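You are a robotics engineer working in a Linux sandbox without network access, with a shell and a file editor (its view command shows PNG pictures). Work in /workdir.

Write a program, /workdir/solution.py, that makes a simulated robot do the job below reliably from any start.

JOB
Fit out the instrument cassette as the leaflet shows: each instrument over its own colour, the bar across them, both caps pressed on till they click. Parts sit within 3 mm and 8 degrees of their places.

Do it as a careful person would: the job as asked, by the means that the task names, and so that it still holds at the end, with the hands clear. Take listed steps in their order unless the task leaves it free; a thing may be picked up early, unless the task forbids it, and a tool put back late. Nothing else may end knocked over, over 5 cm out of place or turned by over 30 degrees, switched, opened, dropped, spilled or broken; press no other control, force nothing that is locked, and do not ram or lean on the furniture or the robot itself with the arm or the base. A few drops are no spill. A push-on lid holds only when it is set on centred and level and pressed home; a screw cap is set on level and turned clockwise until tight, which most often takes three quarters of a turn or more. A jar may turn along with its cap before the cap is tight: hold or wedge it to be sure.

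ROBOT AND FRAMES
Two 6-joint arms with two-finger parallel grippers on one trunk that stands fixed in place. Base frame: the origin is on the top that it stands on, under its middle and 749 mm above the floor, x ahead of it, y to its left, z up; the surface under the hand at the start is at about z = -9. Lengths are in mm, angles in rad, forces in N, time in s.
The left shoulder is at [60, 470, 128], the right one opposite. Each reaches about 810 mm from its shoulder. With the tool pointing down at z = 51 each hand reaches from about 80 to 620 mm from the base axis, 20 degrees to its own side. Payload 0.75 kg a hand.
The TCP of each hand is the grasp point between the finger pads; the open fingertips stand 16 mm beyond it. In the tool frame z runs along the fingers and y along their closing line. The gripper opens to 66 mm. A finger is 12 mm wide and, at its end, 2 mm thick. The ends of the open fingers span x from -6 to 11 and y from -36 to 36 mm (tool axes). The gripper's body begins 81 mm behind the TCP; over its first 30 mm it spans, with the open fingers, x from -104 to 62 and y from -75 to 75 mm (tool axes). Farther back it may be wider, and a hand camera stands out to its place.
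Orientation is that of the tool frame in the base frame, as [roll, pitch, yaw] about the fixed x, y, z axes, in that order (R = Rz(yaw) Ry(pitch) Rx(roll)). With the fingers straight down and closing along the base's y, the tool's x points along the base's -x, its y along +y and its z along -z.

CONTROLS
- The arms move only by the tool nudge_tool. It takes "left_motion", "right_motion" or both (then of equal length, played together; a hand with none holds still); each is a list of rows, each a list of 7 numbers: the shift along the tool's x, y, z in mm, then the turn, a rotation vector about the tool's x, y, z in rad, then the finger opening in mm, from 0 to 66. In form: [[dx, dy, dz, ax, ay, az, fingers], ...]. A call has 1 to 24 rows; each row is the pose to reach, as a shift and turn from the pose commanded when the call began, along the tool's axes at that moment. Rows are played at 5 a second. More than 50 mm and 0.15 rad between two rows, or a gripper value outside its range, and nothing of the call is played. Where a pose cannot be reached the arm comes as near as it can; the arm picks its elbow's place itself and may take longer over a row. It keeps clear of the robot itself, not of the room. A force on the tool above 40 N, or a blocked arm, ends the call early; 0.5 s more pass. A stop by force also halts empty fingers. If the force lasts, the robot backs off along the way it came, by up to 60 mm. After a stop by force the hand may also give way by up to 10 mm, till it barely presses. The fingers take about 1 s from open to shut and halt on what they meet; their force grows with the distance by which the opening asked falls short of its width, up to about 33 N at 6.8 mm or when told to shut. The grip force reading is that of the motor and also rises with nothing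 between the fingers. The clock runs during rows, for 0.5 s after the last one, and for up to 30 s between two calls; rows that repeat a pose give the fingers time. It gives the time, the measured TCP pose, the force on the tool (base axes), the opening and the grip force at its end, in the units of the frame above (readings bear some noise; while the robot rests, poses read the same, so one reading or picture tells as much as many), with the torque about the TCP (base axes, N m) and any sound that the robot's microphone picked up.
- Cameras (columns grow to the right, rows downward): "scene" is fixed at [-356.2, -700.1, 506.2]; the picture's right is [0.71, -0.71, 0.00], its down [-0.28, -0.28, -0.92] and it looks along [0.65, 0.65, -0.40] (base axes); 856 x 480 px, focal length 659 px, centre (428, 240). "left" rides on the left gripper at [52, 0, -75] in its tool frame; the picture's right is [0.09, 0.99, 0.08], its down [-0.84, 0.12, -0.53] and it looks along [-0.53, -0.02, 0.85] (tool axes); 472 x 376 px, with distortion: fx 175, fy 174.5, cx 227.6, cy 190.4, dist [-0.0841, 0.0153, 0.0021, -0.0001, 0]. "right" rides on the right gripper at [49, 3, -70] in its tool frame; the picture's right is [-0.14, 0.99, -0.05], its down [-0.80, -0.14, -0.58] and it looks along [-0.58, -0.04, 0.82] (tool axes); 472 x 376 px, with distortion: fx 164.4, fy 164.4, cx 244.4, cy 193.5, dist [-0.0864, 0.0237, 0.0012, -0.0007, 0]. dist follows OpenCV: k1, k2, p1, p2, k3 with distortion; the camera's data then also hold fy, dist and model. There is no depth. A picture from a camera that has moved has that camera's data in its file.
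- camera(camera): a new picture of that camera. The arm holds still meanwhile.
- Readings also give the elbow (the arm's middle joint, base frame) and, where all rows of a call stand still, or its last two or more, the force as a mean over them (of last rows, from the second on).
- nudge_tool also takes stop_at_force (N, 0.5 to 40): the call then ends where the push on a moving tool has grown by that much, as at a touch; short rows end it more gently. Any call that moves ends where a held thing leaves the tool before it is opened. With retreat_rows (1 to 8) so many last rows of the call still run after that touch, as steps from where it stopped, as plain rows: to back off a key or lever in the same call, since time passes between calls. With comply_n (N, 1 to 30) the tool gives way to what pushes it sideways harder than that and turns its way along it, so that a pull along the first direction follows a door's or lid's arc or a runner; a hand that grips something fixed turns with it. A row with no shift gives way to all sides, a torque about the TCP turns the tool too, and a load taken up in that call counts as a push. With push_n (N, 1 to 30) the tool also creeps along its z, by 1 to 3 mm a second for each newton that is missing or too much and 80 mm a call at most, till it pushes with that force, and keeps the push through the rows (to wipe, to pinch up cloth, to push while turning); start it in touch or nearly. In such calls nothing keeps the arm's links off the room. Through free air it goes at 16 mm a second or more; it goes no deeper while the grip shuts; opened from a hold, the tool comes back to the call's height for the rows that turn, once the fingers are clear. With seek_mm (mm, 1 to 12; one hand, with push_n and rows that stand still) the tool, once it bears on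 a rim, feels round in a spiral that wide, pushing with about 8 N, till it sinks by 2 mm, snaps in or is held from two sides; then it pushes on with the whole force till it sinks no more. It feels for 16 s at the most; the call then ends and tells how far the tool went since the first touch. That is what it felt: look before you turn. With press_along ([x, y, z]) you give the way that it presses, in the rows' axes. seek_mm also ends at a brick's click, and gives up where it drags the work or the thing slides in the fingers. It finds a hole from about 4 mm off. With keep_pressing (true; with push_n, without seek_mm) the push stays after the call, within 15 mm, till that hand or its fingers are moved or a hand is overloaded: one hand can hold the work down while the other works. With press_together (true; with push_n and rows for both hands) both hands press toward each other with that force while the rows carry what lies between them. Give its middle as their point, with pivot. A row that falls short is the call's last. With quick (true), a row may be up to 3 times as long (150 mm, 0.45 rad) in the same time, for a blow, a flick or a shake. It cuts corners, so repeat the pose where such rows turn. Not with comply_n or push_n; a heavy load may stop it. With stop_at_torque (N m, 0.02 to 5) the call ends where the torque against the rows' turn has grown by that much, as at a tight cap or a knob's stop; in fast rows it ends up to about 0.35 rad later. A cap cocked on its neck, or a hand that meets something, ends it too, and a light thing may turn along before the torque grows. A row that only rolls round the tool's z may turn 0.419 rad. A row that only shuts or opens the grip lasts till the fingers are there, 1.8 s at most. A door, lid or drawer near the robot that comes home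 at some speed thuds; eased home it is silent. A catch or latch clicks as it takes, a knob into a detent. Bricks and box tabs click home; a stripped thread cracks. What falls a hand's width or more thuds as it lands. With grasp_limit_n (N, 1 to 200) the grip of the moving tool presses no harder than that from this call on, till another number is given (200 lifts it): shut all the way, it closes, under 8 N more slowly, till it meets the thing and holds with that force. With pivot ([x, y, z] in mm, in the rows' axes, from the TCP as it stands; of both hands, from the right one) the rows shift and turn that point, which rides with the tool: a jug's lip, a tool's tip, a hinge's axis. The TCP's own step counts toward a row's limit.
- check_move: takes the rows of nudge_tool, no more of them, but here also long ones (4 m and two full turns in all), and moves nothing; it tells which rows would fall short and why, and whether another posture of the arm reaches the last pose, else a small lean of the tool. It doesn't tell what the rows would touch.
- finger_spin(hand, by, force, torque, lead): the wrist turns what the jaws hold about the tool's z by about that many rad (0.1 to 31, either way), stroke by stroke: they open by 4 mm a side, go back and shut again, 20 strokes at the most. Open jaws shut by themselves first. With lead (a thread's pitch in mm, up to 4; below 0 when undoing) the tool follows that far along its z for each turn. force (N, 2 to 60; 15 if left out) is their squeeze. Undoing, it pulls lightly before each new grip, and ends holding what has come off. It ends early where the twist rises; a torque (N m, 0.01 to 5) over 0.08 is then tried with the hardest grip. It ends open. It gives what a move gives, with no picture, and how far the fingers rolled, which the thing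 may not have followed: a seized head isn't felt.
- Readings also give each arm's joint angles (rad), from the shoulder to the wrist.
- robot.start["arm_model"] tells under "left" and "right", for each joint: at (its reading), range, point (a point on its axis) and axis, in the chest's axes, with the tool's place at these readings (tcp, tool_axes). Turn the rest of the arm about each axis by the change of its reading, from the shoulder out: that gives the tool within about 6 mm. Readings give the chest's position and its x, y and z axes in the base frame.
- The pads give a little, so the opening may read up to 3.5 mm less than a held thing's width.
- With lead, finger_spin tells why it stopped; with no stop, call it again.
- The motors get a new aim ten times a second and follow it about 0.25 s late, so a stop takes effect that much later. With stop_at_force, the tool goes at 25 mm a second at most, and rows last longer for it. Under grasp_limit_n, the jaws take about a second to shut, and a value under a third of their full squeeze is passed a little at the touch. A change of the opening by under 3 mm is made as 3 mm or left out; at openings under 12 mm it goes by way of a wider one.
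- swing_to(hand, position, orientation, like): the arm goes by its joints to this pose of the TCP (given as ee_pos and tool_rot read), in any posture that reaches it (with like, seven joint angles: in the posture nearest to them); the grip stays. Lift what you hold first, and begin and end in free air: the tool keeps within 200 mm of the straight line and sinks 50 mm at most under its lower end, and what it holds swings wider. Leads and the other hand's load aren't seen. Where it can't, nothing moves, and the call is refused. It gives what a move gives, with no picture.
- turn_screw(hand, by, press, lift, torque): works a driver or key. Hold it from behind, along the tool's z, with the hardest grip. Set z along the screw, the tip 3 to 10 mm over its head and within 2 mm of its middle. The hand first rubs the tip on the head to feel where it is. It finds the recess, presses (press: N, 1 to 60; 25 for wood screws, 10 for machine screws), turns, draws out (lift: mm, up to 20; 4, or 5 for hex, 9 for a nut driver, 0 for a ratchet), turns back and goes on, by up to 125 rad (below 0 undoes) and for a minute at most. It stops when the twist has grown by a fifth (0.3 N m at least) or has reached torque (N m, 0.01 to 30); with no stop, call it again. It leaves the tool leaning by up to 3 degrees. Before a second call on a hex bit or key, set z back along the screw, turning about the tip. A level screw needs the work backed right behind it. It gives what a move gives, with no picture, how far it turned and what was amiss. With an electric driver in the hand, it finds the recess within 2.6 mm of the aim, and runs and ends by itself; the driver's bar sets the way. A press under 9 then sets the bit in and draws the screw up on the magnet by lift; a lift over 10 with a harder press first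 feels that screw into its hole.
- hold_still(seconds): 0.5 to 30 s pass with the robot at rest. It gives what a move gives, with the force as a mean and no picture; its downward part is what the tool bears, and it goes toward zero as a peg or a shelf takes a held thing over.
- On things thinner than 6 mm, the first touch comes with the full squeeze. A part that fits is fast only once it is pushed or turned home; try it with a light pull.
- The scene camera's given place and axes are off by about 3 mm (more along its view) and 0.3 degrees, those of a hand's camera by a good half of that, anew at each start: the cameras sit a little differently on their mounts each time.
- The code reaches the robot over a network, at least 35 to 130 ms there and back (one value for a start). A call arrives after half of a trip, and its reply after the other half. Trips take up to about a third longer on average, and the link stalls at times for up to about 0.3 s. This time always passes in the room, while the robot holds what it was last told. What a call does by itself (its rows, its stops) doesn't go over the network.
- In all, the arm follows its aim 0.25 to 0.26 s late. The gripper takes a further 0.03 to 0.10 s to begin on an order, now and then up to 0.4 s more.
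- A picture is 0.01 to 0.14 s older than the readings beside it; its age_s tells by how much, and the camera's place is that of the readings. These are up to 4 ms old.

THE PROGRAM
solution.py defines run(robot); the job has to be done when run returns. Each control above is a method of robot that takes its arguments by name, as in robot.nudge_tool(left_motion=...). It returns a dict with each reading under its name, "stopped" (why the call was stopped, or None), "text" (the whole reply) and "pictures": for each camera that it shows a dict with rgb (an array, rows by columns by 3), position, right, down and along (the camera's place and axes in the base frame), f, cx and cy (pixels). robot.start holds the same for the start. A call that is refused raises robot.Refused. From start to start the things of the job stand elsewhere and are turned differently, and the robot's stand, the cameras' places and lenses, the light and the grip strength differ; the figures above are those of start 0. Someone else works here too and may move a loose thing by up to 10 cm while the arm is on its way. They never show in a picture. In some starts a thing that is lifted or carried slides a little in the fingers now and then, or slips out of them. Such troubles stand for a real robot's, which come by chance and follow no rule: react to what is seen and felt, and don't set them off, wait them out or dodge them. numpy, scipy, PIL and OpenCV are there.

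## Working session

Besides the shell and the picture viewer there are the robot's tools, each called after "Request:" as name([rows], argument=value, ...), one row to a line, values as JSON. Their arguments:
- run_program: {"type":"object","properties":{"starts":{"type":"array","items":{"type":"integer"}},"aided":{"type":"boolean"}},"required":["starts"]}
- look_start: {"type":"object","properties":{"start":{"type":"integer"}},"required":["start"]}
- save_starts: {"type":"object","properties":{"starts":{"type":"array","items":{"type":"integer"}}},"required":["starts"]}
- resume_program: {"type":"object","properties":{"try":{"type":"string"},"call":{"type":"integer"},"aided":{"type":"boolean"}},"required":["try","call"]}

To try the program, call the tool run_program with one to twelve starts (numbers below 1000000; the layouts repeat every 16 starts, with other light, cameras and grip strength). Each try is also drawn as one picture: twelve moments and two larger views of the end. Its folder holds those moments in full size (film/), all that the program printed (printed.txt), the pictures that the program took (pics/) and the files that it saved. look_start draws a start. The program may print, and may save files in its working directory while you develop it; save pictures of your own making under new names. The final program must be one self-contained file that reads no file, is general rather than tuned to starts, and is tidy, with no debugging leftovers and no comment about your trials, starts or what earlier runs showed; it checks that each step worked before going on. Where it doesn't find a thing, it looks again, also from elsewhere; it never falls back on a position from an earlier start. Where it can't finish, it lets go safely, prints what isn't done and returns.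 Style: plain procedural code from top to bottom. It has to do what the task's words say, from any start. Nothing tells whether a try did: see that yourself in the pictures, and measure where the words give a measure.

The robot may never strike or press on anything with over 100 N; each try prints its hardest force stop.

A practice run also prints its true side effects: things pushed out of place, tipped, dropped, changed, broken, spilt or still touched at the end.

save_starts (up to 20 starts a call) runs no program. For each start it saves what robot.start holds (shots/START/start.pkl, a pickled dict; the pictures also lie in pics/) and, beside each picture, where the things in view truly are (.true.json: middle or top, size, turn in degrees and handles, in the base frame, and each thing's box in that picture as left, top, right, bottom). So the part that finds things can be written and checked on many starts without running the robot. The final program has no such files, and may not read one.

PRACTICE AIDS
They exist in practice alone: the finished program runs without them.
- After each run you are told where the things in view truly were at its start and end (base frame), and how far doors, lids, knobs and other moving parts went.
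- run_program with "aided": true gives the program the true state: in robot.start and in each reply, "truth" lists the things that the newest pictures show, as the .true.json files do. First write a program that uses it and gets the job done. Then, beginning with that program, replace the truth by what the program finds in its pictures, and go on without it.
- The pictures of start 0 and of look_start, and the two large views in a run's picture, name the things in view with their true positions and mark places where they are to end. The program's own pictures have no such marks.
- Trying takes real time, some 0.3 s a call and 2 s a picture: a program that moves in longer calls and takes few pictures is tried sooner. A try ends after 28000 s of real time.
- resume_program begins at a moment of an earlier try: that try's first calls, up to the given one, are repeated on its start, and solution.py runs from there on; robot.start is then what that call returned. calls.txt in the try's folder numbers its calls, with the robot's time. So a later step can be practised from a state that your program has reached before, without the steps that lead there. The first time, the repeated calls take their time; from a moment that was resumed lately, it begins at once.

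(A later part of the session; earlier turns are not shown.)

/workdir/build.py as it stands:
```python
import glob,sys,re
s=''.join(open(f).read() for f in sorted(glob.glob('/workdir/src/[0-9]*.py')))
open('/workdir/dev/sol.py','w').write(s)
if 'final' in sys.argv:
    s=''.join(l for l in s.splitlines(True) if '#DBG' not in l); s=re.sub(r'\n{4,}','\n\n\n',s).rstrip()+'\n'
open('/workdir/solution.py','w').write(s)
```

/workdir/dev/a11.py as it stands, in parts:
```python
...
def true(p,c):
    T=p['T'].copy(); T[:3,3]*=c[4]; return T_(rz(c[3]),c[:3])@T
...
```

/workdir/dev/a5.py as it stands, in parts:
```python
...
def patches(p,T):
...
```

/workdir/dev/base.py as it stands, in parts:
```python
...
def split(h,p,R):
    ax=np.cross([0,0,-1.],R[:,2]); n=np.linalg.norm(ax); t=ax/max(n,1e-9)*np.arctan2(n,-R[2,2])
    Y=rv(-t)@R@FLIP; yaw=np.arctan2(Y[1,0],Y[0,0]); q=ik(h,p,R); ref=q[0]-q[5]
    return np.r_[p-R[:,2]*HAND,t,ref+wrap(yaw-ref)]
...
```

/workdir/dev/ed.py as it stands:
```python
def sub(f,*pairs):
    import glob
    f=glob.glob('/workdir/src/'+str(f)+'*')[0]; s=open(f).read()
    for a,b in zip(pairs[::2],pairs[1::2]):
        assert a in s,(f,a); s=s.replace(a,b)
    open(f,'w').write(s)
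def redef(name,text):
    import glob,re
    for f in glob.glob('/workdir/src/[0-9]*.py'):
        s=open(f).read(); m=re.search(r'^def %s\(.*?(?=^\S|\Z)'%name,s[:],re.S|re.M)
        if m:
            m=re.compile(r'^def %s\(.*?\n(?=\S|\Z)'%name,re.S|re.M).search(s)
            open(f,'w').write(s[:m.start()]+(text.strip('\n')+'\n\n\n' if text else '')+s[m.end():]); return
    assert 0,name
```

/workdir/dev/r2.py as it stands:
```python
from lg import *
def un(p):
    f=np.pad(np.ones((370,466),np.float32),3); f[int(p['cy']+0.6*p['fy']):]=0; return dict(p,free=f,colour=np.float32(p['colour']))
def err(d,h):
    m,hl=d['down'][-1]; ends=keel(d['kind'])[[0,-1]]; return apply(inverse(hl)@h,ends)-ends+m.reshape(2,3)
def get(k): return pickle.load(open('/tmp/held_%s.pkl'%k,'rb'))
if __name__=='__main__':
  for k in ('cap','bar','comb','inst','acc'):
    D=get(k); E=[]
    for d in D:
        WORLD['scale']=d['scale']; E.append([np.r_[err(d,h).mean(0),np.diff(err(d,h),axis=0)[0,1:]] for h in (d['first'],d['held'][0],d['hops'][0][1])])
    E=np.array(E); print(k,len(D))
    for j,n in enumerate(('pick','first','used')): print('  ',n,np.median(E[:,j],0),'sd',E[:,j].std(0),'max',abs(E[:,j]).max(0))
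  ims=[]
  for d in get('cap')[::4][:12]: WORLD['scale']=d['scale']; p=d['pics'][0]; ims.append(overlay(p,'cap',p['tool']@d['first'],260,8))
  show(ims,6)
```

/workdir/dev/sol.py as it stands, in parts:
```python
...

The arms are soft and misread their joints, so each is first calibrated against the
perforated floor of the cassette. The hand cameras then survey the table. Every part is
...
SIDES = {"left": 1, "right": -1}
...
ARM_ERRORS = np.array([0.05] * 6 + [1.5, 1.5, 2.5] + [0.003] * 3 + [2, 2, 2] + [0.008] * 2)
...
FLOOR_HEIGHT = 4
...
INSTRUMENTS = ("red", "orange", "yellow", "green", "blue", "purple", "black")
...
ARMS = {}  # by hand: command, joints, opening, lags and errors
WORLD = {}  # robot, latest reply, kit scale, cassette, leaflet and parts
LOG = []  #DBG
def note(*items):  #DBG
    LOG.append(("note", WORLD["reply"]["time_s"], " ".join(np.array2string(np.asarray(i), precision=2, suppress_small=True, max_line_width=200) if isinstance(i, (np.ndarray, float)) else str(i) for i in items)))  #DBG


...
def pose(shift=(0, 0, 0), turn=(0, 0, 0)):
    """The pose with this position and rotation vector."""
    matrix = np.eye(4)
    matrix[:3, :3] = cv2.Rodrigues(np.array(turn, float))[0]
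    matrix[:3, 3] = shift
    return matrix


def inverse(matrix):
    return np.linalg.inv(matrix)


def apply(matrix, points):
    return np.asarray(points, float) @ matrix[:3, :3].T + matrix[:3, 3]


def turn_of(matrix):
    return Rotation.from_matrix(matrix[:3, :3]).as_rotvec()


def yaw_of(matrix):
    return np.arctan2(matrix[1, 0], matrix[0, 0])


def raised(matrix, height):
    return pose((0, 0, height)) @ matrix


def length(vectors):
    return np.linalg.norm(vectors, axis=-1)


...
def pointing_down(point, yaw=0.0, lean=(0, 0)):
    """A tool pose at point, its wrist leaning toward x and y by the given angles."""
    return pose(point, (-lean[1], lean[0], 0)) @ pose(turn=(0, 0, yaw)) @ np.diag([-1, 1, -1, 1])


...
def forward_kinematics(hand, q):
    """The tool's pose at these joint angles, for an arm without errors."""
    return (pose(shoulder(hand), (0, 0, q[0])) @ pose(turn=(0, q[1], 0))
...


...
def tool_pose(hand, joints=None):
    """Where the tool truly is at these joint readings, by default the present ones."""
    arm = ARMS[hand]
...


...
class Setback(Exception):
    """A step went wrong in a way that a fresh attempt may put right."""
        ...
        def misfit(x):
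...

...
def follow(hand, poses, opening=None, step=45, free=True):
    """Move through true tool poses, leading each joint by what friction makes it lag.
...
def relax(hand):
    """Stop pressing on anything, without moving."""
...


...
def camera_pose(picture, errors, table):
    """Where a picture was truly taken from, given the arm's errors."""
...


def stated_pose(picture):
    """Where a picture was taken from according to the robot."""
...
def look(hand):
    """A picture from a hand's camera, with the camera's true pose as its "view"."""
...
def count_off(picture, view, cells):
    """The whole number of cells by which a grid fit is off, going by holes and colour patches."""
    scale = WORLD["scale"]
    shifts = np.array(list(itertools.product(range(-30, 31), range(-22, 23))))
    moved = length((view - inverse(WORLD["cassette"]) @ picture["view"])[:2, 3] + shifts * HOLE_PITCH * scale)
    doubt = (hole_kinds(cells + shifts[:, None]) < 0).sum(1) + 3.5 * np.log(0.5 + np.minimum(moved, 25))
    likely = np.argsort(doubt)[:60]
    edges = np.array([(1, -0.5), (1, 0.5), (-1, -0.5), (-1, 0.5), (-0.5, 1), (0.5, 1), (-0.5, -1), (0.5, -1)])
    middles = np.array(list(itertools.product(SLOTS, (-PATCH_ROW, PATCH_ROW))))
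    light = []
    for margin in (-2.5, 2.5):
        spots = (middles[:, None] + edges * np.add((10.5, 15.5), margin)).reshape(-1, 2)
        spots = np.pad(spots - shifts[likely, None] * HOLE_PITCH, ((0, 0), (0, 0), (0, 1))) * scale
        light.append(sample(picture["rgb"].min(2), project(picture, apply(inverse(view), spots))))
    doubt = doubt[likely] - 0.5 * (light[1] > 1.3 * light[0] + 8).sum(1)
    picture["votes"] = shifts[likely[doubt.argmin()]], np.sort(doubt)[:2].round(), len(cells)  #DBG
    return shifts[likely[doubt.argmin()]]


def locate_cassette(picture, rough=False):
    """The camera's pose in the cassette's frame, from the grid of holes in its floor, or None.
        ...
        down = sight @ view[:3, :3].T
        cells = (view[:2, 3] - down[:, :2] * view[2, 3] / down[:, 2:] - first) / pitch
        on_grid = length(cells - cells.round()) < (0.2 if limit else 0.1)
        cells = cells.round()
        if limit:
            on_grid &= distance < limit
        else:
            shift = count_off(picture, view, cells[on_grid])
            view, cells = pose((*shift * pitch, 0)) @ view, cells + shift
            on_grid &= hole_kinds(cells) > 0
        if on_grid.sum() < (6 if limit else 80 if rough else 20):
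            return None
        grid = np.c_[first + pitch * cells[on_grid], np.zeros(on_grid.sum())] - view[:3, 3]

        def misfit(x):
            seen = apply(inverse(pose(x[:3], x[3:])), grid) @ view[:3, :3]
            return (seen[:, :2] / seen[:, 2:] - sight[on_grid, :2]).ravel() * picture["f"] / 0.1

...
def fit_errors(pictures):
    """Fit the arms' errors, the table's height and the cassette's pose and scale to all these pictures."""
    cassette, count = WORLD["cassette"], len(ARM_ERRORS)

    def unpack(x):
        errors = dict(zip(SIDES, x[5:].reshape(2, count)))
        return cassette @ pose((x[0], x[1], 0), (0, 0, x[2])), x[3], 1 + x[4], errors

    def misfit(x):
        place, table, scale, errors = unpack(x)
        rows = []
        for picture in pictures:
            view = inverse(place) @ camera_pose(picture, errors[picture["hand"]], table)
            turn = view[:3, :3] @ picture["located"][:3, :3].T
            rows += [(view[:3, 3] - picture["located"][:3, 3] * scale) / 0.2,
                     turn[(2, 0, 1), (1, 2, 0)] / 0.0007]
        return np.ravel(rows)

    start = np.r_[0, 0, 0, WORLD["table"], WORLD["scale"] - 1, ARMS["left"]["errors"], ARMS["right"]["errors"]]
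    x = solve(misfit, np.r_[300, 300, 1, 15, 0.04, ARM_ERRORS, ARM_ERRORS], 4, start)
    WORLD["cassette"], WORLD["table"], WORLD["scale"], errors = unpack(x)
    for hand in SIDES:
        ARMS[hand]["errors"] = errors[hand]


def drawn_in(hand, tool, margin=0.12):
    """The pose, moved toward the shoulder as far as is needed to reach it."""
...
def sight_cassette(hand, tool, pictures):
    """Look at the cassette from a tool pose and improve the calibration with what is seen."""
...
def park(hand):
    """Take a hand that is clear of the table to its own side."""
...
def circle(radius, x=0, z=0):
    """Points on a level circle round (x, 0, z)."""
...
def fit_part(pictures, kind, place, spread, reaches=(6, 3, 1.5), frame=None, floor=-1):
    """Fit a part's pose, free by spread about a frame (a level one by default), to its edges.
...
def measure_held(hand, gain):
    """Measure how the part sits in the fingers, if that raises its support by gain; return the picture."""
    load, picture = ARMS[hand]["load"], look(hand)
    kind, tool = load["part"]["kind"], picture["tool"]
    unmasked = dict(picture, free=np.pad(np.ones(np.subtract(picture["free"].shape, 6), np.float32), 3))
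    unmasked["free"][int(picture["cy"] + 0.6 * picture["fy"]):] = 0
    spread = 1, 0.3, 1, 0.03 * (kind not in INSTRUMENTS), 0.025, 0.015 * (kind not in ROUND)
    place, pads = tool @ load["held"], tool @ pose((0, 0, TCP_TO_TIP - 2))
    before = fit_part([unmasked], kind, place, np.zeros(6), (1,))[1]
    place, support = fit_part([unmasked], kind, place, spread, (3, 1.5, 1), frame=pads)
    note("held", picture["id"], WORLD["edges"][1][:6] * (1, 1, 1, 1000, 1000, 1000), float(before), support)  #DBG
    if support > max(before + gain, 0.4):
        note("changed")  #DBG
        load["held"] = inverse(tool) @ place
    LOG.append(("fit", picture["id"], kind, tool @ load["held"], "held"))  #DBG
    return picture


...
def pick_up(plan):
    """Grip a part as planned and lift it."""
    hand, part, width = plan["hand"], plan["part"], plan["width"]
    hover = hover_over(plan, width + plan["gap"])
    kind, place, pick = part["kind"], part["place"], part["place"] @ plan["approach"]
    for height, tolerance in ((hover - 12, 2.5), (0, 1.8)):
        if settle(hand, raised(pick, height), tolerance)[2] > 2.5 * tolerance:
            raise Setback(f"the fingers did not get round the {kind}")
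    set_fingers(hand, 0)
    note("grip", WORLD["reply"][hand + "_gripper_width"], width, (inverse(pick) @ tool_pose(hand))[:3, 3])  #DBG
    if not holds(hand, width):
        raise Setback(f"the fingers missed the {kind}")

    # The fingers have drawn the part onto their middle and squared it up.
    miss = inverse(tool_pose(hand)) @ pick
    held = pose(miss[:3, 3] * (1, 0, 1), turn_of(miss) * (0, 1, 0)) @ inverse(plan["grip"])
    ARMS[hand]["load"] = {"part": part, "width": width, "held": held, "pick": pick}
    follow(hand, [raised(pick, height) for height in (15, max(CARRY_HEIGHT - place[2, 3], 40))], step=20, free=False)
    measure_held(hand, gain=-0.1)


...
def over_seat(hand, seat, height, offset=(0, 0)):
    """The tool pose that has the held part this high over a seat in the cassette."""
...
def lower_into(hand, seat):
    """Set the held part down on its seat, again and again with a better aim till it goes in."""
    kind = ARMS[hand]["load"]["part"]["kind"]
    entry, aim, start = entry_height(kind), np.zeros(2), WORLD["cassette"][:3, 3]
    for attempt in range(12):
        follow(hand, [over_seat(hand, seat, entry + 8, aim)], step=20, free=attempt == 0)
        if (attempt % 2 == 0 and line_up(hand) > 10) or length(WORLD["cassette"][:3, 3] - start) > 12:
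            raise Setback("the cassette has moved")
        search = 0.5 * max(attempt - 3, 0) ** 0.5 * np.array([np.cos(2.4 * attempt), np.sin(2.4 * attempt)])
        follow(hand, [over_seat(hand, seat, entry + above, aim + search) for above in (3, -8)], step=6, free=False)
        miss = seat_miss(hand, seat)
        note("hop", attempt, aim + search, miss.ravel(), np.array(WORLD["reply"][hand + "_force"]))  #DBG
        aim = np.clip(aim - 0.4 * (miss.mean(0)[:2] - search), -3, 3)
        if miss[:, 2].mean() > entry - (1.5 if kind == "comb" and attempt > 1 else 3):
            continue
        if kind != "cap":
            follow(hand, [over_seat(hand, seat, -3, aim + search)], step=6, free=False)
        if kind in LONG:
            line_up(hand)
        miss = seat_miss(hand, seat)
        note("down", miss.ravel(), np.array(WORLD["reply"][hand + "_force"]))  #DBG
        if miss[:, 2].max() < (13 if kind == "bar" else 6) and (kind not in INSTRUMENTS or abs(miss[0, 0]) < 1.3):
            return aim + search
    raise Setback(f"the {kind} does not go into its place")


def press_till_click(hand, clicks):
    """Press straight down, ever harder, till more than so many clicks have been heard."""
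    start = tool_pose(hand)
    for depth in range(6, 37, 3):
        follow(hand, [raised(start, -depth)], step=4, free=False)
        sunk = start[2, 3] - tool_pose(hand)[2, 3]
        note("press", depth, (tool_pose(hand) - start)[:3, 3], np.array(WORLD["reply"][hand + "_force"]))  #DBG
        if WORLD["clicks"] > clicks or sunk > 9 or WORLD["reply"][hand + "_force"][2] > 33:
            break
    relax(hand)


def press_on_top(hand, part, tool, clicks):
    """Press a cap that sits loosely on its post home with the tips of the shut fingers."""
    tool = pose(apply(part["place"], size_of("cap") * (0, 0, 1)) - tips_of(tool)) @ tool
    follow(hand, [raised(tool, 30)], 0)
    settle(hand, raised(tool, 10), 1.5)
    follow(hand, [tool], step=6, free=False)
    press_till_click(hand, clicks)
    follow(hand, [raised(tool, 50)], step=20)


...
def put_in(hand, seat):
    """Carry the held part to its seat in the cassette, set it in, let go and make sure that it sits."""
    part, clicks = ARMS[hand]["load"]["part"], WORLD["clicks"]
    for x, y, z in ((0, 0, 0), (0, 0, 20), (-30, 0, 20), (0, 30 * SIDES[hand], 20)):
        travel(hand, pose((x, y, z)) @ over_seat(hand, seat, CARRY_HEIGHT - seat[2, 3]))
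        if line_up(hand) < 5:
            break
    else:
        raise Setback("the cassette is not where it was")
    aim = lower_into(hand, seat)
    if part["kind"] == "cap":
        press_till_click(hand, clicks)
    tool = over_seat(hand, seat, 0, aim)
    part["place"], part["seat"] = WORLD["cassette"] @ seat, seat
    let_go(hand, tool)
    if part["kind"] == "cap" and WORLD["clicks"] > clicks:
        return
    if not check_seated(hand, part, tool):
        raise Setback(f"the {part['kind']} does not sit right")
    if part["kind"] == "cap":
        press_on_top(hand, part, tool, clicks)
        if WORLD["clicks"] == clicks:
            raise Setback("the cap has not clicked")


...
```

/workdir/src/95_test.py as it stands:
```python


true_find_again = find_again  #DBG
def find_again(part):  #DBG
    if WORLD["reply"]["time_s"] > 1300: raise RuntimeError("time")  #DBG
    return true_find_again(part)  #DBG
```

```bash
cd /workdir/dev; cat > r7.py <<'EOF'
from r2 import *
import sol
D=get('cap')
def trial(rb,rs,zs,rt,rr,H,spread):
    sol.shape_of=lambda k:[[np.vstack([circle(rb),circle(rs,z=zs),circle(rt,z=H)])*WORLD['scale']],[circle(rr,z=H)*WORLD['scale']] if rr else []]
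    print((rb,rs,zs,rt,rr,H,spread))
    for slide in (0,3,6):
        R=[]
        for d in D:
            WORLD['scale']=d['scale']
            for p in d['pics'][:3]:
                p=un(p); t=p['tool']; true=t@d['first']; place=true@pose((0,0,slide))
                b=fit_part([p],'cap',place,np.zeros(6),(1,))[1]
                pl,s=fit_part([p],'cap',place,spread,(3,1.5,1),frame=place)
                R.append(((inverse(true)@pl)[2,3],b,s))
        R=np.array(R); g=R[:,2]-R[:,1]
        print('  slide',slide,'z',np.percentile(R[:,0],[0,5,50,95,100]),'s',np.median(R[:,1:],0),*['g%.2f: %.2f z%s'%(G,((g>G)&(R[:,2]>.4)).mean(),np.percentile(np.r_[R[(g>G)&(R[:,2]>.4),0],0],[0,100])) for G in (.12,.25)])
for m in ((9.8,9.6,15.4,9.6,9.5,15.5),(9.7,9.7,14.5,9,9,15.5)): trial(*m,(0,0,1,0,0,0))
EOF
python3 r7.py
```

```text
(9.8, 9.6, 15.4, 9.6, 9.5, 15.5, (0, 0, 1, 0, 0, 0))
  slide 0 z [-8.82 -3.99 -0.44  2.25  3.57] s [0.54 0.63] g0.12: 0.29 z[-8.82  2.51] g0.25: 0.16 z[-8.82  2.51]
  slide 3 z [-8.56 -3.48 -0.32  2.4   5.63] s [0.36 0.62] g0.12: 0.61 z[-8.56  4.42] g0.25: 0.41 z[-8.56  1.59]
  slide 6 z [-8.42 -3.14 -0.03  4.68  8.65] s [0.33 0.6 ] g0.12: 0.69 z[-8.42  3.53] g0.25: 0.54 z[-8.42  2.73]
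(9.7, 9.7, 14.5, 9, 9, 15.5, (0, 0, 1, 0, 0, 0))
  slide 0 z [-6.85 -3.08  0.21  2.41  3.32] s [0.53 0.61] g0.12: 0.27 z[-6.85  3.06] g0.25: 0.09 z[-6.84  2.86]
  slide 3 z [-6.57 -2.74  0.31  2.54  4.56] s [0.41 0.61] g0.12: 0.57 z[-6.57  1.91] g0.25: 0.35 z[-6.57  1.56]
  slide 6 z [-6.29 -2.42  0.53  3.15  4.58] s [0.29 0.6 ] g0.12: 0.78 z[-6.29  3.82] g0.25: 0.60 z[-6.29  3.82]
```

```bash
cd /workdir && python3 - <<'EOF'
import sys
sys.path.insert(0,'/workdir/dev')
from ed import *
# caps
sub('70',
'''    """Measure how the part sits in the fingers, if that raises its support by gain; return the picture."""
    load, picture = ARMS[hand]["load"], look(hand)
    kind, tool = load["part"]["kind"], picture["tool"]
''','''    """Measure how the part sits in the fingers, if that raises its support by gain; return the picture.

    A cap is too small for that and is taken to sit as it was gripped.
    """
    load, picture = ARMS[hand]["load"], look(hand)
    kind, tool = load["part"]["kind"], picture["tool"]
    if kind == "cap":
        note("held", picture["id"], np.zeros(6), 0.0, 0.0); LOG.append(("fit", picture["id"], kind, tool @ load["held"], "held"))  #DBG
        return picture
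''',
'''    kind = ARMS[hand]["load"]["part"]["kind"]
    entry, aim, start''','''    kind, clicks = ARMS[hand]["load"]["part"]["kind"], WORLD["clicks"]
    entry, aim, start''',
'''        if miss[:, 2].mean() > entry - (1.5 if kind == "comb" and attempt > 1 else 3):
            continue
        if kind != "cap":
            follow(hand, [over_seat(hand, seat, -3, aim + search)], step=6, free=False)
''','''        if miss[:, 2].mean() > entry - ({"comb": 1.5, "cap": 0}.get(kind, 3) if attempt > 1 else 3):
            continue
        follow(hand, [over_seat(hand, seat, -3, aim + search)], step=6, free=False)
''',
'''        if miss[:, 2].max() < (13 if kind == "bar" else 6) and (kind not in INSTRUMENTS or abs(miss[0, 0]) < 1.3):
''','''        down = miss[:, 2].max() < {"bar": 13, "cap": 3.5}.get(kind, 6) or WORLD["clicks"] > clicks
        if down and (kind not in INSTRUMENTS or abs(miss[0, 0]) < 1.3):
''',
'''    follow(hand, [tool], step=6, free=False)
    press_till_click(hand, clicks)
''','''    follow(hand, [tool], step=6, free=False)
    press_till_click(hand, tool, clicks)
''',
'''    aim = lower_into(hand, seat)
    if part["kind"] == "cap":
        press_till_click(hand, clicks)
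    tool = over_seat(hand, seat, 0, aim)
''','''    aim = lower_into(hand, seat)
    tool = over_seat(hand, seat, 0, aim)
    if part["kind"] == "cap":
        press_till_click(hand, tool, clicks)
''',
'''    if not holds(hand, width):
        raise Setback(f"the fingers missed the {kind}")
''','''    if not holds(hand, width, skew=length(turn_of(inverse(plan["grip"]) @ plan["approach"]))):
        raise Setback(f"the fingers missed the {kind}")
''',
'''    ARMS[hand]["load"] = {"part": part, "width": width, "held": held, "pick": pick}
''','''    ARMS[hand]["load"] = {"part": part, "width": width, "held": held, "pick": pick}
''')
redef('press_till_click','''
def press_till_click(hand, home, clicks):
    """Press down ever harder till more than so many clicks have been heard or the tool slips below home."""
    start = tool_pose(hand)
    for depth in range(6, 37, 3):
        sunk = home[2, 3] - tool_pose(hand)[2, 3]
        if WORLD["clicks"] > clicks or sunk > 4 or WORLD["reply"][hand + "_force"][2] > 33:
            break
        follow(hand, [raised(start, -depth)], step=4, free=False)
        note("press", depth, (tool_pose(hand) - start)[:3, 3], np.array(WORLD["reply"][hand + "_force"]))  #DBG
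    relax(hand)
''')
redef('holds','''
def holds(hand, width, skew=0):
    """Whether the shut fingers have something this wide between them, askew by up to this angle."""
    return -4.5 < WORLD["reply"][hand + "_gripper_width"] - width < 1.8 + 15 * skew
''')
# calibration
sub('40',
'''    """The whole number of cells by which a grid fit is off, going by holes and colour patches."""''',
'''    """The whole number of cells by which a grid fit is off, going by holes and colour patches; None if unclear."""''',
'''    return shifts[likely[doubt.argmin()]]
''','''    least, second = np.sort(doubt)[:2]
    return shifts[likely[doubt.argmin()]] if least < min(5, second - 3) else None
''',
'''            view, cells = pose((*shift * pitch, 0)) @ view, cells + shift
''','''            if shift is None:
                return None
            view, cells = pose((*shift * pitch, 0)) @ view, cells + shift
''',
'''    WORLD["cassette"], WORLD["table"], WORLD["scale"], errors = unpack(x)
''','''    note("agree", abs(misfit(x)).max(), x[3])  #DBG
    if abs(misfit(x)).max() > 25 or abs(x[3]) > 25:
        raise Setback("the views of the cassette disagree")
    WORLD["cassette"], WORLD["table"], WORLD["scale"], errors = unpack(x)
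''')
redef('calibrate','''
def circle_cassette(hand, height, pictures):
    """Search for the cassette from this height, then look at it from all round."""
    # Aim along and across the cassette, lean ahead and to the hand's side, yaw, distance.
    views = [(60, 0, 0, 0.1, 0, 100), (70, -30, -0.45, 0, 1.5, 90), (10, 0, -0.25, 0.5, 3.1, 110),
             (90, -40, 0.2, 0.1, 3.1, 85), (90, -30, -0.1, -0.3, 1.5, 85),
             (40, 20, -0.4, 0.3, 0, 85), (-30, 0, -0.2, 0.55, -1.5, 130), (90, 10, 0, 0, -1.5, 80)]
    side = SIDES[hand]
    for x, y in ((300, 80), (300, 200), (300, -40), (200, 120), (390, 120)):
        if sight_cassette(hand, pointing_down((x, y * side + 50 * (side < 0), height)), pictures):
            break
    else:
        raise Setback("the cassette does not show")
    for along, across, ahead, aside, yaw, distance in views:
        aim = apply(WORLD["cassette"], (-along * side, across, 0))
        tool = pointing_down(aim, -yaw * side, (ahead, aside * side)) @ pose((-15, 0, -distance))
        if not sight_cassette(hand, tool, pictures) and len(pictures) == 1:
            raise Setback("the cassette is not where it seemed to be")


def calibrate():
    """Find the cassette and, from views of it all round, the errors of both arms; return those views."""
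    for height in (120, 110, 100):
        pictures = []
        try:
            for hand in SIDES:
                try:
                    circle_cassette(hand, height, pictures)
                finally:
                    follow(hand, [drawn_in(hand, raised(tool_pose(hand), 70))])
                    park(hand)
            note("misfits", WORLD["cassette"][:3, 3], np.degrees(yaw_of(WORLD["cassette"])))  #DBG
            for h in SIDES: note(h, ARMS[h]["errors"] * np.where(ARM_ERRORS < 1, 1000, 1))  #DBG
            LOG.append(("cal", [(p["id"], p["located"]) for p in pictures], {k: v for k, v in WORLD.items() if k not in ("robot", "reply")}, {h: dict(a) for h, a in ARMS.items()}))  #DBG
            return pictures
        except Setback as setback:
            print(f"Trying again: {setback}")
    raise RuntimeError("the cassette was not found")
''')
EOF
python3 build.py; cd dev; cat > r8.py <<'EOF'
# replay the calibrations
from lg import *
import sol
A=[]
for d in sorted(glob.glob('/workdir/runs/03[346]*')):
    r=int(d.split('/')[-1][:3]); s=d.split('start')[1]; L,P=load(r,s,False)
    cal=[e for e in L if e[0]=='cal']; n=cal[0][1][-1][0]+1 if cal else len(P)
    WORLD.update(table=-5.0,scale=1.0,cassette=pose((340,50,FLOOR_HEIGHT),(0,0,-np.pi/2)))
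    for a in ARMS.values(): a['errors']=0*ARM_ERRORS
    pics=[];o=[]; LOG.clear()
    for p in P[:n]:
        h=p['hand']
        if not cal: ARMS[h]['mount']=inverse(forward_kinematics(h,p['joints']))@stated_pose(p)
        p['view']=camera_pose(p,ARMS[h]['errors'],WORLD['table']); v=locate_cassette(p,rough=True)
        if v is None: o.append('-%d%s'%(p['id'],p.get('votes',(0,''))[1])); continue
        v[:3,3]/=WORLD['scale']; pics.append(dict(p,located=v))
        try: fit_errors(pics)
        except Setback: o.append('SETBACK'); break
    G=np.array([e[2].split()[1:] for e in LOG if e[2].startswith('agree')],float).reshape(-1,2)
    print(r,s,len(pics),*o,*([G[:,0].max(),G[[0,1,-1],1],max(p['votes'][1][0] for p in pics)] if len(G)>1 else [G]))
EOF
time python3 r8.py
```

```text
33 34 18 1.79 [-5.94 -6.75 -6.99] -8.0
33 36 17 -2 1.57 [ 1.52  1.79 -1.08] -1.0
33 37 18 6.45 [-10.75  -4.47  -7.47] -13.0
33 39 18 3.71 [ 0.7   0.96 -0.94] -16.0
33 40 18 2.09 [-1.25 -6.29 -7.86] -11.0
33 42 18 1.98 [-2.18 -6.23 -4.51] -5.0
33 44 18 2.02 [-0.   -1.55 -1.97] -10.0
33 46 18 1.77 [-0.63  5.55 -0.19] -16.0
33 48 18 1.99 [-2.18 -4.79 -8.82] -14.0
33 51 18 3.93 [ 0.56 -0.14 -2.15] -8.0
33 57 18 1.57 [-0.47 -4.98 -1.31] -7.0
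33 65 18 4.8 [ 2.94 -4.57 -9.96] -12.0
34 54 18 2.29 [ 0.55 -5.06 -0.6 ] -19.0
34 59 18 2.73 [-1.95 -4.67 -8.36] -12.0
34 61 18 -0[-31. -15.] -1[-6.  2.] 3.72 [-3.18 -4.72 -5.68] -12.0
34 63 18 2.42 [-1.24 -1.45 -5.92] -16.0
34 66 18 2.53 [-5.18 -4.43 -7.04] -7.0
34 69 18 5.84 [-8.71  1.4  -7.56] -12.0
34 70 18 2.28 [0.21 0.37 0.06] -18.0
34 71 18 2.69 [ 1.37  2.27 -1.17] -11.0
34 72 18 -0[-13. -10.] 2.8 [-1.79 -7.39 -7.7 ] -15.0
34 79 18 2.83 [-1.37 -2.85 -5.71] -18.0
36 67 2 -0[41. 42.] SETBACK 343.59 [2.45 3.56 3.56] -22.0
36 73 18 5.16 [ -0.29 -13.75  -1.81] -22.0
36 75 18 2.98 [-0.64 -0.34 -8.17] -9.0
36 76 18 1.86 [-0.04  2.04 -2.07] -15.0
real	1m43.089s
user	1m41.649s
sys	0m2.225s
```

```bash
cd /workdir && sed -i 's/abs(misfit(x)).max() > 25 or/abs(misfit(x)).max() > 20 or/' src/40_cassette.py && cat >> src/95_test.py <<'EOF'
true_prepare = prepare  #DBG
def prepare():  #DBG
    return true_prepare()[9:]  #DBG
EOF
python3 build.py
```

```text
(no output)
```

Request:
run_program(starts=[73,75,89,91,76,67,61,66], aided=true)

```text
start 73: the program ran to its end; ended at 414 s after 296 calls; force stops 0; side effects: none; picture: runs/037_start73/film.png
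truly, at the start (base frame, mm): instrument comb middle [176.0, 8.0, 8.0], turned -113.0 degrees; instrument comb middle [255.0, -180.0, 8.0], turned -47.0 degrees; red mirror middle [349.0, 271.0, 17.0], turned 99.0 degrees; orange probe middle [317.0, 465.0, 17.0], turned -81.0 degrees; yellow explorer middle [353.0, 234.0, 17.0], turned 99.0 degrees; green scaler middle [329.0, 388.0, 17.0], turned -81.0 degrees; blue plugger middle [335.0, 350.0, 17.0], turned -81.0 degrees; purple burnisher middle [323.0, 427.0, 17.0], turned -81.0 degrees; black excavator middle [343.0, 310.0, 17.0], turned 99.0 degrees; dappen pot middle [230.0, -368.0, 14.0], turned 156.0 degrees; bur holder middle [393.0, -392.0, 18.0], turned -117.0 degrees; pellet dispenser middle [509.0, -291.0, 14.0], turned 42.0 degrees; hold-down bar middle [296.0, -290.0, 4.0], turned -10.0 degrees; bar cap middle [493.0, -30.0, 6.0], turned 19.0 degrees; bar cap middle [523.0, 362.0, 6.0], turned 49.0 degrees; instrument cassette middle [385.0, 12.0, 21.0], turned -96.0 degrees
truly, at the end (base frame, mm): instrument comb middle [176.0, 8.0, 8.0], turned -113.0 degrees; instrument comb middle [255.0, -180.0, 8.0], turned -47.0 degrees; red mirror middle [349.0, 271.0, 17.0], turned 99.0 degrees; orange probe middle [317.0, 465.0, 17.0], turned -81.0 degrees; yellow explorer middle [353.0, 234.0, 17.0], turned 99.0 degrees; green scaler middle [329.0, 388.0, 17.0], turned -81.0 degrees; blue plugger middle [335.0, 350.0, 17.0], turned -81.0 degrees; purple burnisher middle [323.0, 427.0, 17.0], turned -81.0 degrees; black excavator middle [343.0, 310.0, 17.0], turned 99.0 degrees; dappen pot middle [427.0, -104.0, 18.0], turned -53.0 degrees; bur holder middle [373.0, -98.0, 22.0], turned 84.0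 degrees; pellet dispenser middle [318.0, -93.0, 18.0], turned -97.0 degrees; hold-down bar middle [388.0, 39.0, 29.0], turned -96.0 degrees; bar cap middle [376.0, -62.0, 43.0], turned 85.0 degrees; bar cap middle [399.0, 139.0, 43.0], turned 107.0 degrees; instrument rest middle [335.0, 350.0, 10.0], turned -81.0 degrees
205 Trying again: the bur holder has moved
The cassette is fitted out.

start 75: the program ran to its end; ended at 439 s after 306 calls; force stops 0; side effects: none; picture: runs/037_start75/film.png
truly, at the start (base frame, mm): instrument comb middle [295.0, -126.0, 2.0], turned -25.0 degrees; instrument comb middle [374.0, -303.0, 2.0], turned 30.0 degrees; red mirror middle [355.0, 403.0, 11.0], turned -51.0 degrees; orange probe middle [251.0, 529.0, 11.0], turned -51.0 degrees; yellow explorer middle [406.0, 339.0, 11.0], turned -51.0 degrees; green scaler middle [380.0, 370.0, 11.0], turned -51.0 degrees; blue plugger middle [277.0, 498.0, 11.0], turned -51.0 degrees; purple burnisher middle [303.0, 467.0, 11.0], turned -51.0 degrees; black excavator middle [329.0, 434.0, 11.0], turned -51.0 degrees; dappen pot middle [203.0, 109.0, 8.0], turned -57.0 degrees; bur holder middle [622.0, -221.0, 12.0], turned -26.0 degrees; pellet dispenser middle [253.0, -327.0, 8.0], turned 45.0 degrees; hold-down bar middle [296.0, -191.0, -2.0], turned -7.0 degrees; bar cap middle [567.0, 286.0, 0.0], turned -1.0 degrees; bar cap middle [554.0, 511.0, 0.0], turned 177.0 degrees; instrument cassette middle [382.0, 72.0, 15.0], turned -92.0 degrees
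truly, at the end (base frame, mm): instrument comb middle [295.0, -126.0, 2.0], turned -25.0 degrees; instrument comb middle [374.0, -303.0, 2.0], turned 30.0 degrees; red mirror middle [355.0, 403.0, 11.0], turned -51.0 degrees; orange probe middle [251.0, 529.0, 11.0], turned -51.0 degrees; yellow explorer middle [406.0, 339.0, 11.0], turned -51.0 degrees; green scaler middle [380.0, 370.0, 11.0], turned -51.0 degrees; blue plugger middle [277.0, 498.0, 11.0], turned -51.0 degrees; purple burnisher middle [303.0, 467.0, 11.0], turned -51.0 degrees; black excavator middle [329.0, 434.0, 11.0], turned -51.0 degrees; dappen pot middle [438.0, -50.0, 12.0], turned -53.0 degrees; bur holder middle [382.0, -48.0, 16.0], turned 89.0 degrees; pellet dispenser middle [325.0, -46.0, 12.0], turned -3.0 degrees; hold-down bar middle [387.0, 96.0, 24.0], turned 88.0 degrees; bar cap middle [383.0, -10.0, 38.0], turned -3.0 degrees; bar cap middle [389.0, 201.0, 38.0], turned 177.0 degrees; model premolar middle [290.0, -463.0, 20.0], turned -92.0 degrees
320 Trying again: the cap has moved
The cassette is fitted out.

start 89: the program ran to its end; ended at 468 s after 268 calls; force stops 0; side effects: none; picture: runs/037_start89/film.png
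truly, at the start (base frame, mm): instrument comb middle [176.0, 8.0, 8.0], turned -113.0 degrees; instrument comb middle [255.0, -180.0, 8.0], turned -47.0 degrees; red mirror middle [349.0, 271.0, 17.0], turned 99.0 degrees; orange probe middle [316.0, 465.0, 17.0], turned -81.0 degrees; yellow explorer middle [353.0, 234.0, 17.0], turned 99.0 degrees; green scaler middle [329.0, 388.0, 17.0], turned -81.0 degrees; blue plugger middle [335.0, 350.0, 17.0], turned -81.0 degrees; purple burnisher middle [323.0, 427.0, 17.0], turned -81.0 degrees; black excavator middle [343.0, 310.0, 17.0], turned 99.0 degrees; dappen pot middle [230.0, -368.0, 14.0], turned 156.0 degrees; bur holder middle [393.0, -391.0, 18.0], turned -117.0 degrees; pellet dispenser middle [509.0, -291.0, 14.0], turned 42.0 degrees; hold-down bar middle [296.0, -290.0, 4.0], turned -10.0 degrees; bar cap middle [493.0, -30.0, 6.0], turned 19.0 degrees; bar cap middle [523.0, 362.0, 6.0], turned 49.0 degrees; instrument cassette middle [385.0, 12.0, 21.0], turned -96.0 degrees
truly, at the end (base frame, mm): instrument comb middle [176.0, 8.0, 8.0], turned -113.0 degrees; instrument comb middle [255.0, -180.0, 8.0], turned -47.0 degrees; red mirror middle [349.0, 271.0, 17.0], turned 99.0 degrees; orange probe middle [316.0, 465.0, 17.0], turned -81.0 degrees; yellow explorer middle [353.0, 234.0, 17.0], turned 99.0 degrees; green scaler middle [329.0, 388.0, 17.0], turned -81.0 degrees; blue plugger middle [335.0, 350.0, 17.0], turned -81.0 degrees; purple burnisher middle [323.0, 427.0, 17.0], turned -81.0 degrees; black excavator middle [343.0, 310.0, 17.0], turned 99.0 degrees; dappen pot middle [230.0, -368.0, 14.0], turned 156.0 degrees; bur holder middle [393.0, -391.0, 18.0], turned -117.0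 degrees; pellet dispenser middle [599.0, -275.0, 14.0], turned 40.0 degrees; hold-down bar middle [296.0, -290.0, 4.0], turned -10.0 degrees; bar cap middle [493.0, -30.0, 6.0], turned 19.0 degrees; bar cap middle [523.0, 362.0, 6.0], turned 49.0 degrees; instrument rest middle [335.0, 350.0, 10.0], turned -81.0 degrees
165 Trying again: the dispenser has moved
Traceback (most recent call last):
  File "solution.py", line 1866, in run
    fit_in(*steps[0])
    ~~~~~~^^^^^^^^^^^
  File "solution.py", line 1829, in fit_in
    plan = best_plan(parts, seat)
  File "solution.py", line 1811, in best_plan
    raise RuntimeError("the next part is out of reach" if parts else "the next part was not found")
RuntimeError: the next part is out of reach

Stopped, as the next part is out of reach. Not fitted: dispenser, bur holder, pot, bar, cap, cap.

start 91: the program ran to its end; ended at 471 s after 329 calls; force stops 0; side effects: none; picture: runs/037_start91/film.png
truly, at the start (base frame, mm): instrument comb middle [295.0, -126.0, 2.0], turned -25.0 degrees; instrument comb middle [374.0, -303.0, 2.0], turned 30.0 degrees; red mirror middle [355.0, 403.0, 11.0], turned -51.0 degrees; orange probe middle [251.0, 529.0, 11.0], turned -51.0 degrees; yellow explorer middle [406.0, 339.0, 11.0], turned -51.0 degrees; green scaler middle [380.0, 370.0, 11.0], turned -51.0 degrees; blue plugger middle [277.0, 498.0, 11.0], turned -51.0 degrees; purple burnisher middle [303.0, 467.0, 11.0], turned -51.0 degrees; black excavator middle [328.0, 434.0, 11.0], turned -51.0 degrees; dappen pot middle [203.0, 109.0, 8.0], turned -57.0 degrees; bur holder middle [622.0, -221.0, 12.0], turned -26.0 degrees; pellet dispenser middle [254.0, -327.0, 8.0], turned 45.0 degrees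; hold-down bar middle [296.0, -191.0, -2.0], turned -7.0 degrees; bar cap middle [567.0, 286.0, 0.0], turned -1.0 degrees; bar cap middle [554.0, 511.0, 0.0], turned 177.0 degrees; instrument cassette middle [382.0, 72.0, 15.0], turned -92.0 degrees
truly, at the end (base frame, mm): instrument comb middle [295.0, -126.0, 2.0], turned -25.0 degrees; instrument comb middle [374.0, -303.0, 2.0], turned 30.0 degrees; red mirror middle [355.0, 403.0, 11.0], turned -51.0 degrees; orange probe middle [251.0, 529.0, 11.0], turned -51.0 degrees; yellow explorer middle [406.0, 339.0, 11.0], turned -51.0 degrees; green scaler middle [380.0, 370.0, 11.0], turned -51.0 degrees; blue plugger middle [277.0, 498.0, 11.0], turned -51.0 degrees; purple burnisher middle [303.0, 467.0, 11.0], turned -51.0 degrees; black excavator middle [328.0, 434.0, 11.0], turned -51.0 degrees; dappen pot middle [440.0, -53.0, 12.0], turned -134.0 degrees; bur holder middle [384.0, -52.0, 16.0], turned 89.0 degrees; pellet dispenser middle [327.0, -50.0, 12.0], turned 179.0 degrees; hold-down bar middle [388.0, 92.0, 24.0], turned 88.0 degrees; bar cap middle [385.0, -14.0, 38.0], turned -2.0 degrees; bar cap middle [391.0, 197.0, 38.0], turned 41.0 degrees; model premolar middle [290.0, -463.0, 20.0], turned -92.0 degrees
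264 Trying again: the pot has moved
The cassette is fitted out.

start 76: the program ran to its end; ended at 389 s after 267 calls; force stops 0; side effects: none; picture: runs/037_start76/film.png
truly, at the start (base frame, mm): instrument comb middle [424.0, -69.0, 8.0], turned 81.0 degrees; instrument comb middle [205.0, -122.0, 8.0], turned 3.0 degrees; red mirror middle [282.0, 354.0, 17.0], turned -101.0 degrees; orange probe middle [311.0, 508.0, 17.0], turned -101.0 degrees; yellow explorer middle [289.0, 392.0, 17.0], turned 79.0 degrees; green scaler middle [297.0, 431.0, 17.0], turned 79.0 degrees; blue plugger middle [275.0, 315.0, 17.0], turned 79.0 degrees; purple burnisher middle [304.0, 469.0, 17.0], turned 79.0 degrees; black excavator middle [267.0, 276.0, 17.0], turned 79.0 degrees; dappen pot middle [220.0, -265.0, 14.0], turned -104.0 degrees; bur holder middle [167.0, -259.0, 18.0], turned -53.0 degrees; pellet dispenser middle [85.0, -329.0, 14.0], turned 74.0 degrees; hold-down bar middle [363.0, -239.0, 4.0], turned -26.0 degrees; bar cap middle [429.0, 246.0, 6.0], turned 146.0 degrees; bar cap middle [564.0, 390.0, 6.0], turned 130.0 degrees; instrument cassette middle [308.0, 79.0, 21.0], turned -92.0 degrees
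truly, at the end (base frame, mm): instrument comb middle [424.0, -69.0, 8.0], turned 81.0 degrees; instrument comb middle [205.0, -122.0, 8.0], turned 3.0 degrees; red mirror middle [282.0, 354.0, 17.0], turned -101.0 degrees; orange probe middle [311.0, 508.0, 17.0], turned -101.0 degrees; yellow explorer middle [289.0, 392.0, 17.0], turned 79.0 degrees; green scaler middle [297.0, 431.0, 17.0], turned 79.0 degrees; blue plugger middle [275.0, 315.0, 17.0], turned 79.0 degrees; purple burnisher middle [304.0, 469.0, 17.0], turned 79.0 degrees; black excavator middle [267.0, 276.0, 17.0], turned 79.0 degrees; dappen pot middle [362.0, -36.0, 18.0], turned 39.0 degrees; bur holder middle [306.0, -36.0, 22.0], turned -91.0 degrees; pellet dispenser middle [253.0, -33.0, 18.0], turned -92.0 degrees; hold-down bar middle [310.0, 103.0, 29.0], turned -91.0 degrees; bar cap middle [312.0, 203.0, 42.0], turned 46.0 degrees; bar cap middle [307.0, 1.0, 42.0], turned 90.0 degrees; model premolar middle [262.0, -384.0, 27.0], turned -147.0 degrees
The cassette is fitted out.

start 67: the program ran to its end; ended at 392 s after 271 calls; force stops 0; side effects: none; picture: runs/037_start67/film.png
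truly, at the start (base frame, mm): instrument comb middle [351.0, -366.0, 9.0], turned -177.0 degrees; instrument comb middle [175.0, -315.0, 9.0], turned 2.0 degrees; red mirror middle [318.0, 378.0, 17.0], turned -112.0 degrees; orange probe middle [350.0, 540.0, 18.0], turned -109.0 degrees; yellow explorer middle [270.0, 309.0, 18.0], turned 71.0 degrees; green scaler middle [309.0, 424.0, 18.0], turned -109.0 degrees; blue plugger middle [336.0, 502.0, 18.0], turned -109.0 degrees; purple burnisher middle [322.0, 464.0, 18.0], turned -109.0 degrees; black excavator middle [282.0, 347.0, 18.0], turned -109.0 degrees; dappen pot middle [176.0, -133.0, 15.0], turned 163.0 degrees; bur holder middle [165.0, -204.0, 19.0], turned 17.0 degrees; pellet dispenser middle [393.0, -183.0, 15.0], turned 41.0 degrees; hold-down bar middle [390.0, -278.0, 4.0], turned -11.0 degrees; bar cap middle [497.0, 35.0, 6.0], turned -37.0 degrees; bar cap middle [225.0, 218.0, 6.0], turned -88.0 degrees; instrument cassette middle [358.0, 60.0, 22.0], turned -92.0 degrees
truly, at the end (base frame, mm): instrument comb middle [351.0, -366.0, 9.0], turned -177.0 degrees; instrument comb middle [175.0, -315.0, 9.0], turned 2.0 degrees; red mirror middle [318.0, 378.0, 17.0], turned -112.0 degrees; orange probe middle [350.0, 540.0, 18.0], turned -109.0 degrees; yellow explorer middle [270.0, 309.0, 18.0], turned 71.0 degrees; green scaler middle [309.0, 424.0, 18.0], turned -109.0 degrees; blue plugger middle [336.0, 502.0, 18.0], turned -109.0 degrees; purple burnisher middle [322.0, 464.0, 18.0], turned -109.0 degrees; black excavator middle [282.0, 347.0, 18.0], turned -109.0 degrees; dappen pot middle [413.0, -59.0, 19.0], turned -1.0 degrees; bur holder middle [356.0, -57.0, 23.0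], turned -92.0 degrees; pellet dispenser middle [300.0, -56.0, 19.0], turned -2.0 degrees; hold-down bar middle [360.0, 86.0, 30.0], turned -91.0 degrees; bar cap middle [357.0, -20.0, 45.0], turned -94.0 degrees; bar cap middle [363.0, 191.0, 45.0], turned 179.0 degrees; instrument rest middle [309.0, 424.0, 11.0], turned -109.0 degrees
The cassette is fitted out.

start 61: the program ran to its end; ended at 509 s after 347 calls; force stops 0; side effects: none; picture: runs/037_start61/film.png
truly, at the start (base frame, mm): instrument comb middle [349.0, -184.0, 4.0], turned -15.0 degrees; instrument comb middle [353.0, -432.0, 4.0], turned -18.0 degrees; red mirror middle [341.0, 346.0, 13.0], turned -125.0 degrees; orange probe middle [431.0, 478.0, 13.0], turned -124.0 degrees; yellow explorer middle [296.0, 280.0, 13.0], turned -124.0 degrees; green scaler middle [386.0, 412.0, 13.0], turned -124.0 degrees; blue plugger middle [318.0, 313.0, 13.0], turned -124.0 degrees; purple burnisher middle [409.0, 445.0, 13.0], turned -124.0 degrees; black excavator middle [363.0, 379.0, 13.0], turned -124.0 degrees; bur holder middle [567.0, -333.0, 14.0], turned -18.0 degrees; pellet dispenser middle [222.0, -69.0, 11.0], turned 11.0 degrees; hold-down bar middle [399.0, -287.0, 0.0], turned -33.0 degrees; bar cap middle [230.0, 91.0, 2.0], turned 115.0 degrees; bar cap middle [552.0, 241.0, 2.0], turned 65.0 degrees; instrument cassette middle [403.0, 17.0, 17.0], turned -99.0 degrees; instrument rest middle [363.0, 379.0, 6.0], turned -124.0 degrees
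truly, at the end (base frame, mm): instrument comb middle [349.0, -184.0, 4.0], turned -15.0 degrees; instrument comb middle [353.0, -432.0, 4.0], turned -18.0 degrees; red mirror middle [341.0, 346.0, 13.0], turned -125.0 degrees; yellow explorer middle [296.0, 280.0, 13.0], turned -124.0 degrees; blue plugger middle [318.0, 313.0, 13.0], turned -124.0 degrees; dappen pot middle [442.0, -105.0, 14.0], turned 81.0 degrees; bur holder middle [388.0, -97.0, 18.0], turned 81.0 degrees; pellet dispenser middle [333.0, -88.0, 14.0], turned -9.0 degrees; hold-down bar middle [410.0, 42.0, 26.0], turned 81.0 degrees; bar cap middle [425.0, 143.0, 40.0], turned 34.0 degrees; bar cap middle [393.0, -60.0, 40.0], turned -54.0 degrees; instrument rest middle [363.0, 379.0, 6.0], turned -124.0 degrees; model molar middle [299.0, -506.0, 23.0], turned -97.0 degrees; model premolar middle [249.0, -500.0, 24.0], turned -97.0 degrees; model molar middle [349.0, -512.0, 23.0], turned -97.0 degrees; model molar middle [399.0, -519.0, 23.0], turned -97.0 degrees
321 Trying again: the bar does not go into its place
The cassette is fitted out.

start 66: the program ran to its end; ended at 410 s after 275 calls; force stops 0; side effects: none; picture: runs/037_start66/film.png
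truly, at the start (base frame, mm): instrument comb middle [148.0, 90.0, 3.0], turned -80.0 degrees; instrument comb middle [503.0, -174.0, 3.0], turned -137.0 degrees; red mirror middle [265.0, 448.0, 11.0], turned -117.0 degrees; orange probe middle [335.0, 586.0, 11.0], turned -117.0 degrees; yellow explorer middle [230.0, 379.0, 11.0], turned 63.0 degrees; green scaler middle [300.0, 517.0, 11.0], turned -116.0 degrees; blue plugger middle [317.0, 552.0, 11.0], turned -117.0 degrees; purple burnisher middle [282.0, 483.0, 11.0], turned -117.0 degrees; black excavator middle [247.0, 414.0, 11.0], turned -117.0 degrees; dappen pot middle [251.0, -105.0, 9.0], turned -64.0 degrees; bur holder middle [341.0, -72.0, 12.0], turned 3.0 degrees; pellet dispenser middle [339.0, -149.0, 9.0], turned 19.0 degrees; hold-down bar middle [285.0, -215.0, -2.0], turned -3.0 degrees; bar cap middle [89.0, 336.0, 0.0], turned 89.0 degrees; model premolar middle [398.0, -472.0, 24.0], turned -84.0 degrees; model incisor middle [346.0, -478.0, 25.0], turned -84.0 degrees
truly, at the end (base frame, mm): instrument comb middle [148.0, 90.0, 3.0], turned -80.0 degrees; instrument comb middle [503.0, -174.0, 3.0], turned -137.0 degrees; red mirror middle [265.0, 448.0, 11.0], turned -117.0 degrees; orange probe middle [335.0, 586.0, 11.0], turned -117.0 degrees; yellow explorer middle [230.0, 379.0, 11.0], turned 63.0 degrees; green scaler middle [300.0, 517.0, 11.0], turned -116.0 degrees; blue plugger middle [317.0, 552.0, 11.0], turned -117.0 degrees; purple burnisher middle [282.0, 483.0, 11.0], turned -117.0 degrees; black excavator middle [247.0, 414.0, 11.0], turned -117.0 degrees; dappen pot middle [376.0, 8.0, 12.0], turned 173.0 degrees; bur holder middle [322.0, 2.0, 16.0],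 turned 96.0 degrees; pellet dispenser middle [270.0, -4.0, 12.0], turned -174.0 degrees; hold-down bar middle [308.0, 136.0, 23.0], turned -84.0 degrees; bar cap middle [319.0, 37.0, 37.0], turned -84.0 degrees; bar cap middle [296.0, 235.0, 37.0], turned -176.0 degrees; model molar middle [340.0, -421.0, 23.0], turned -84.0 degrees
The cassette is fitted out.
```

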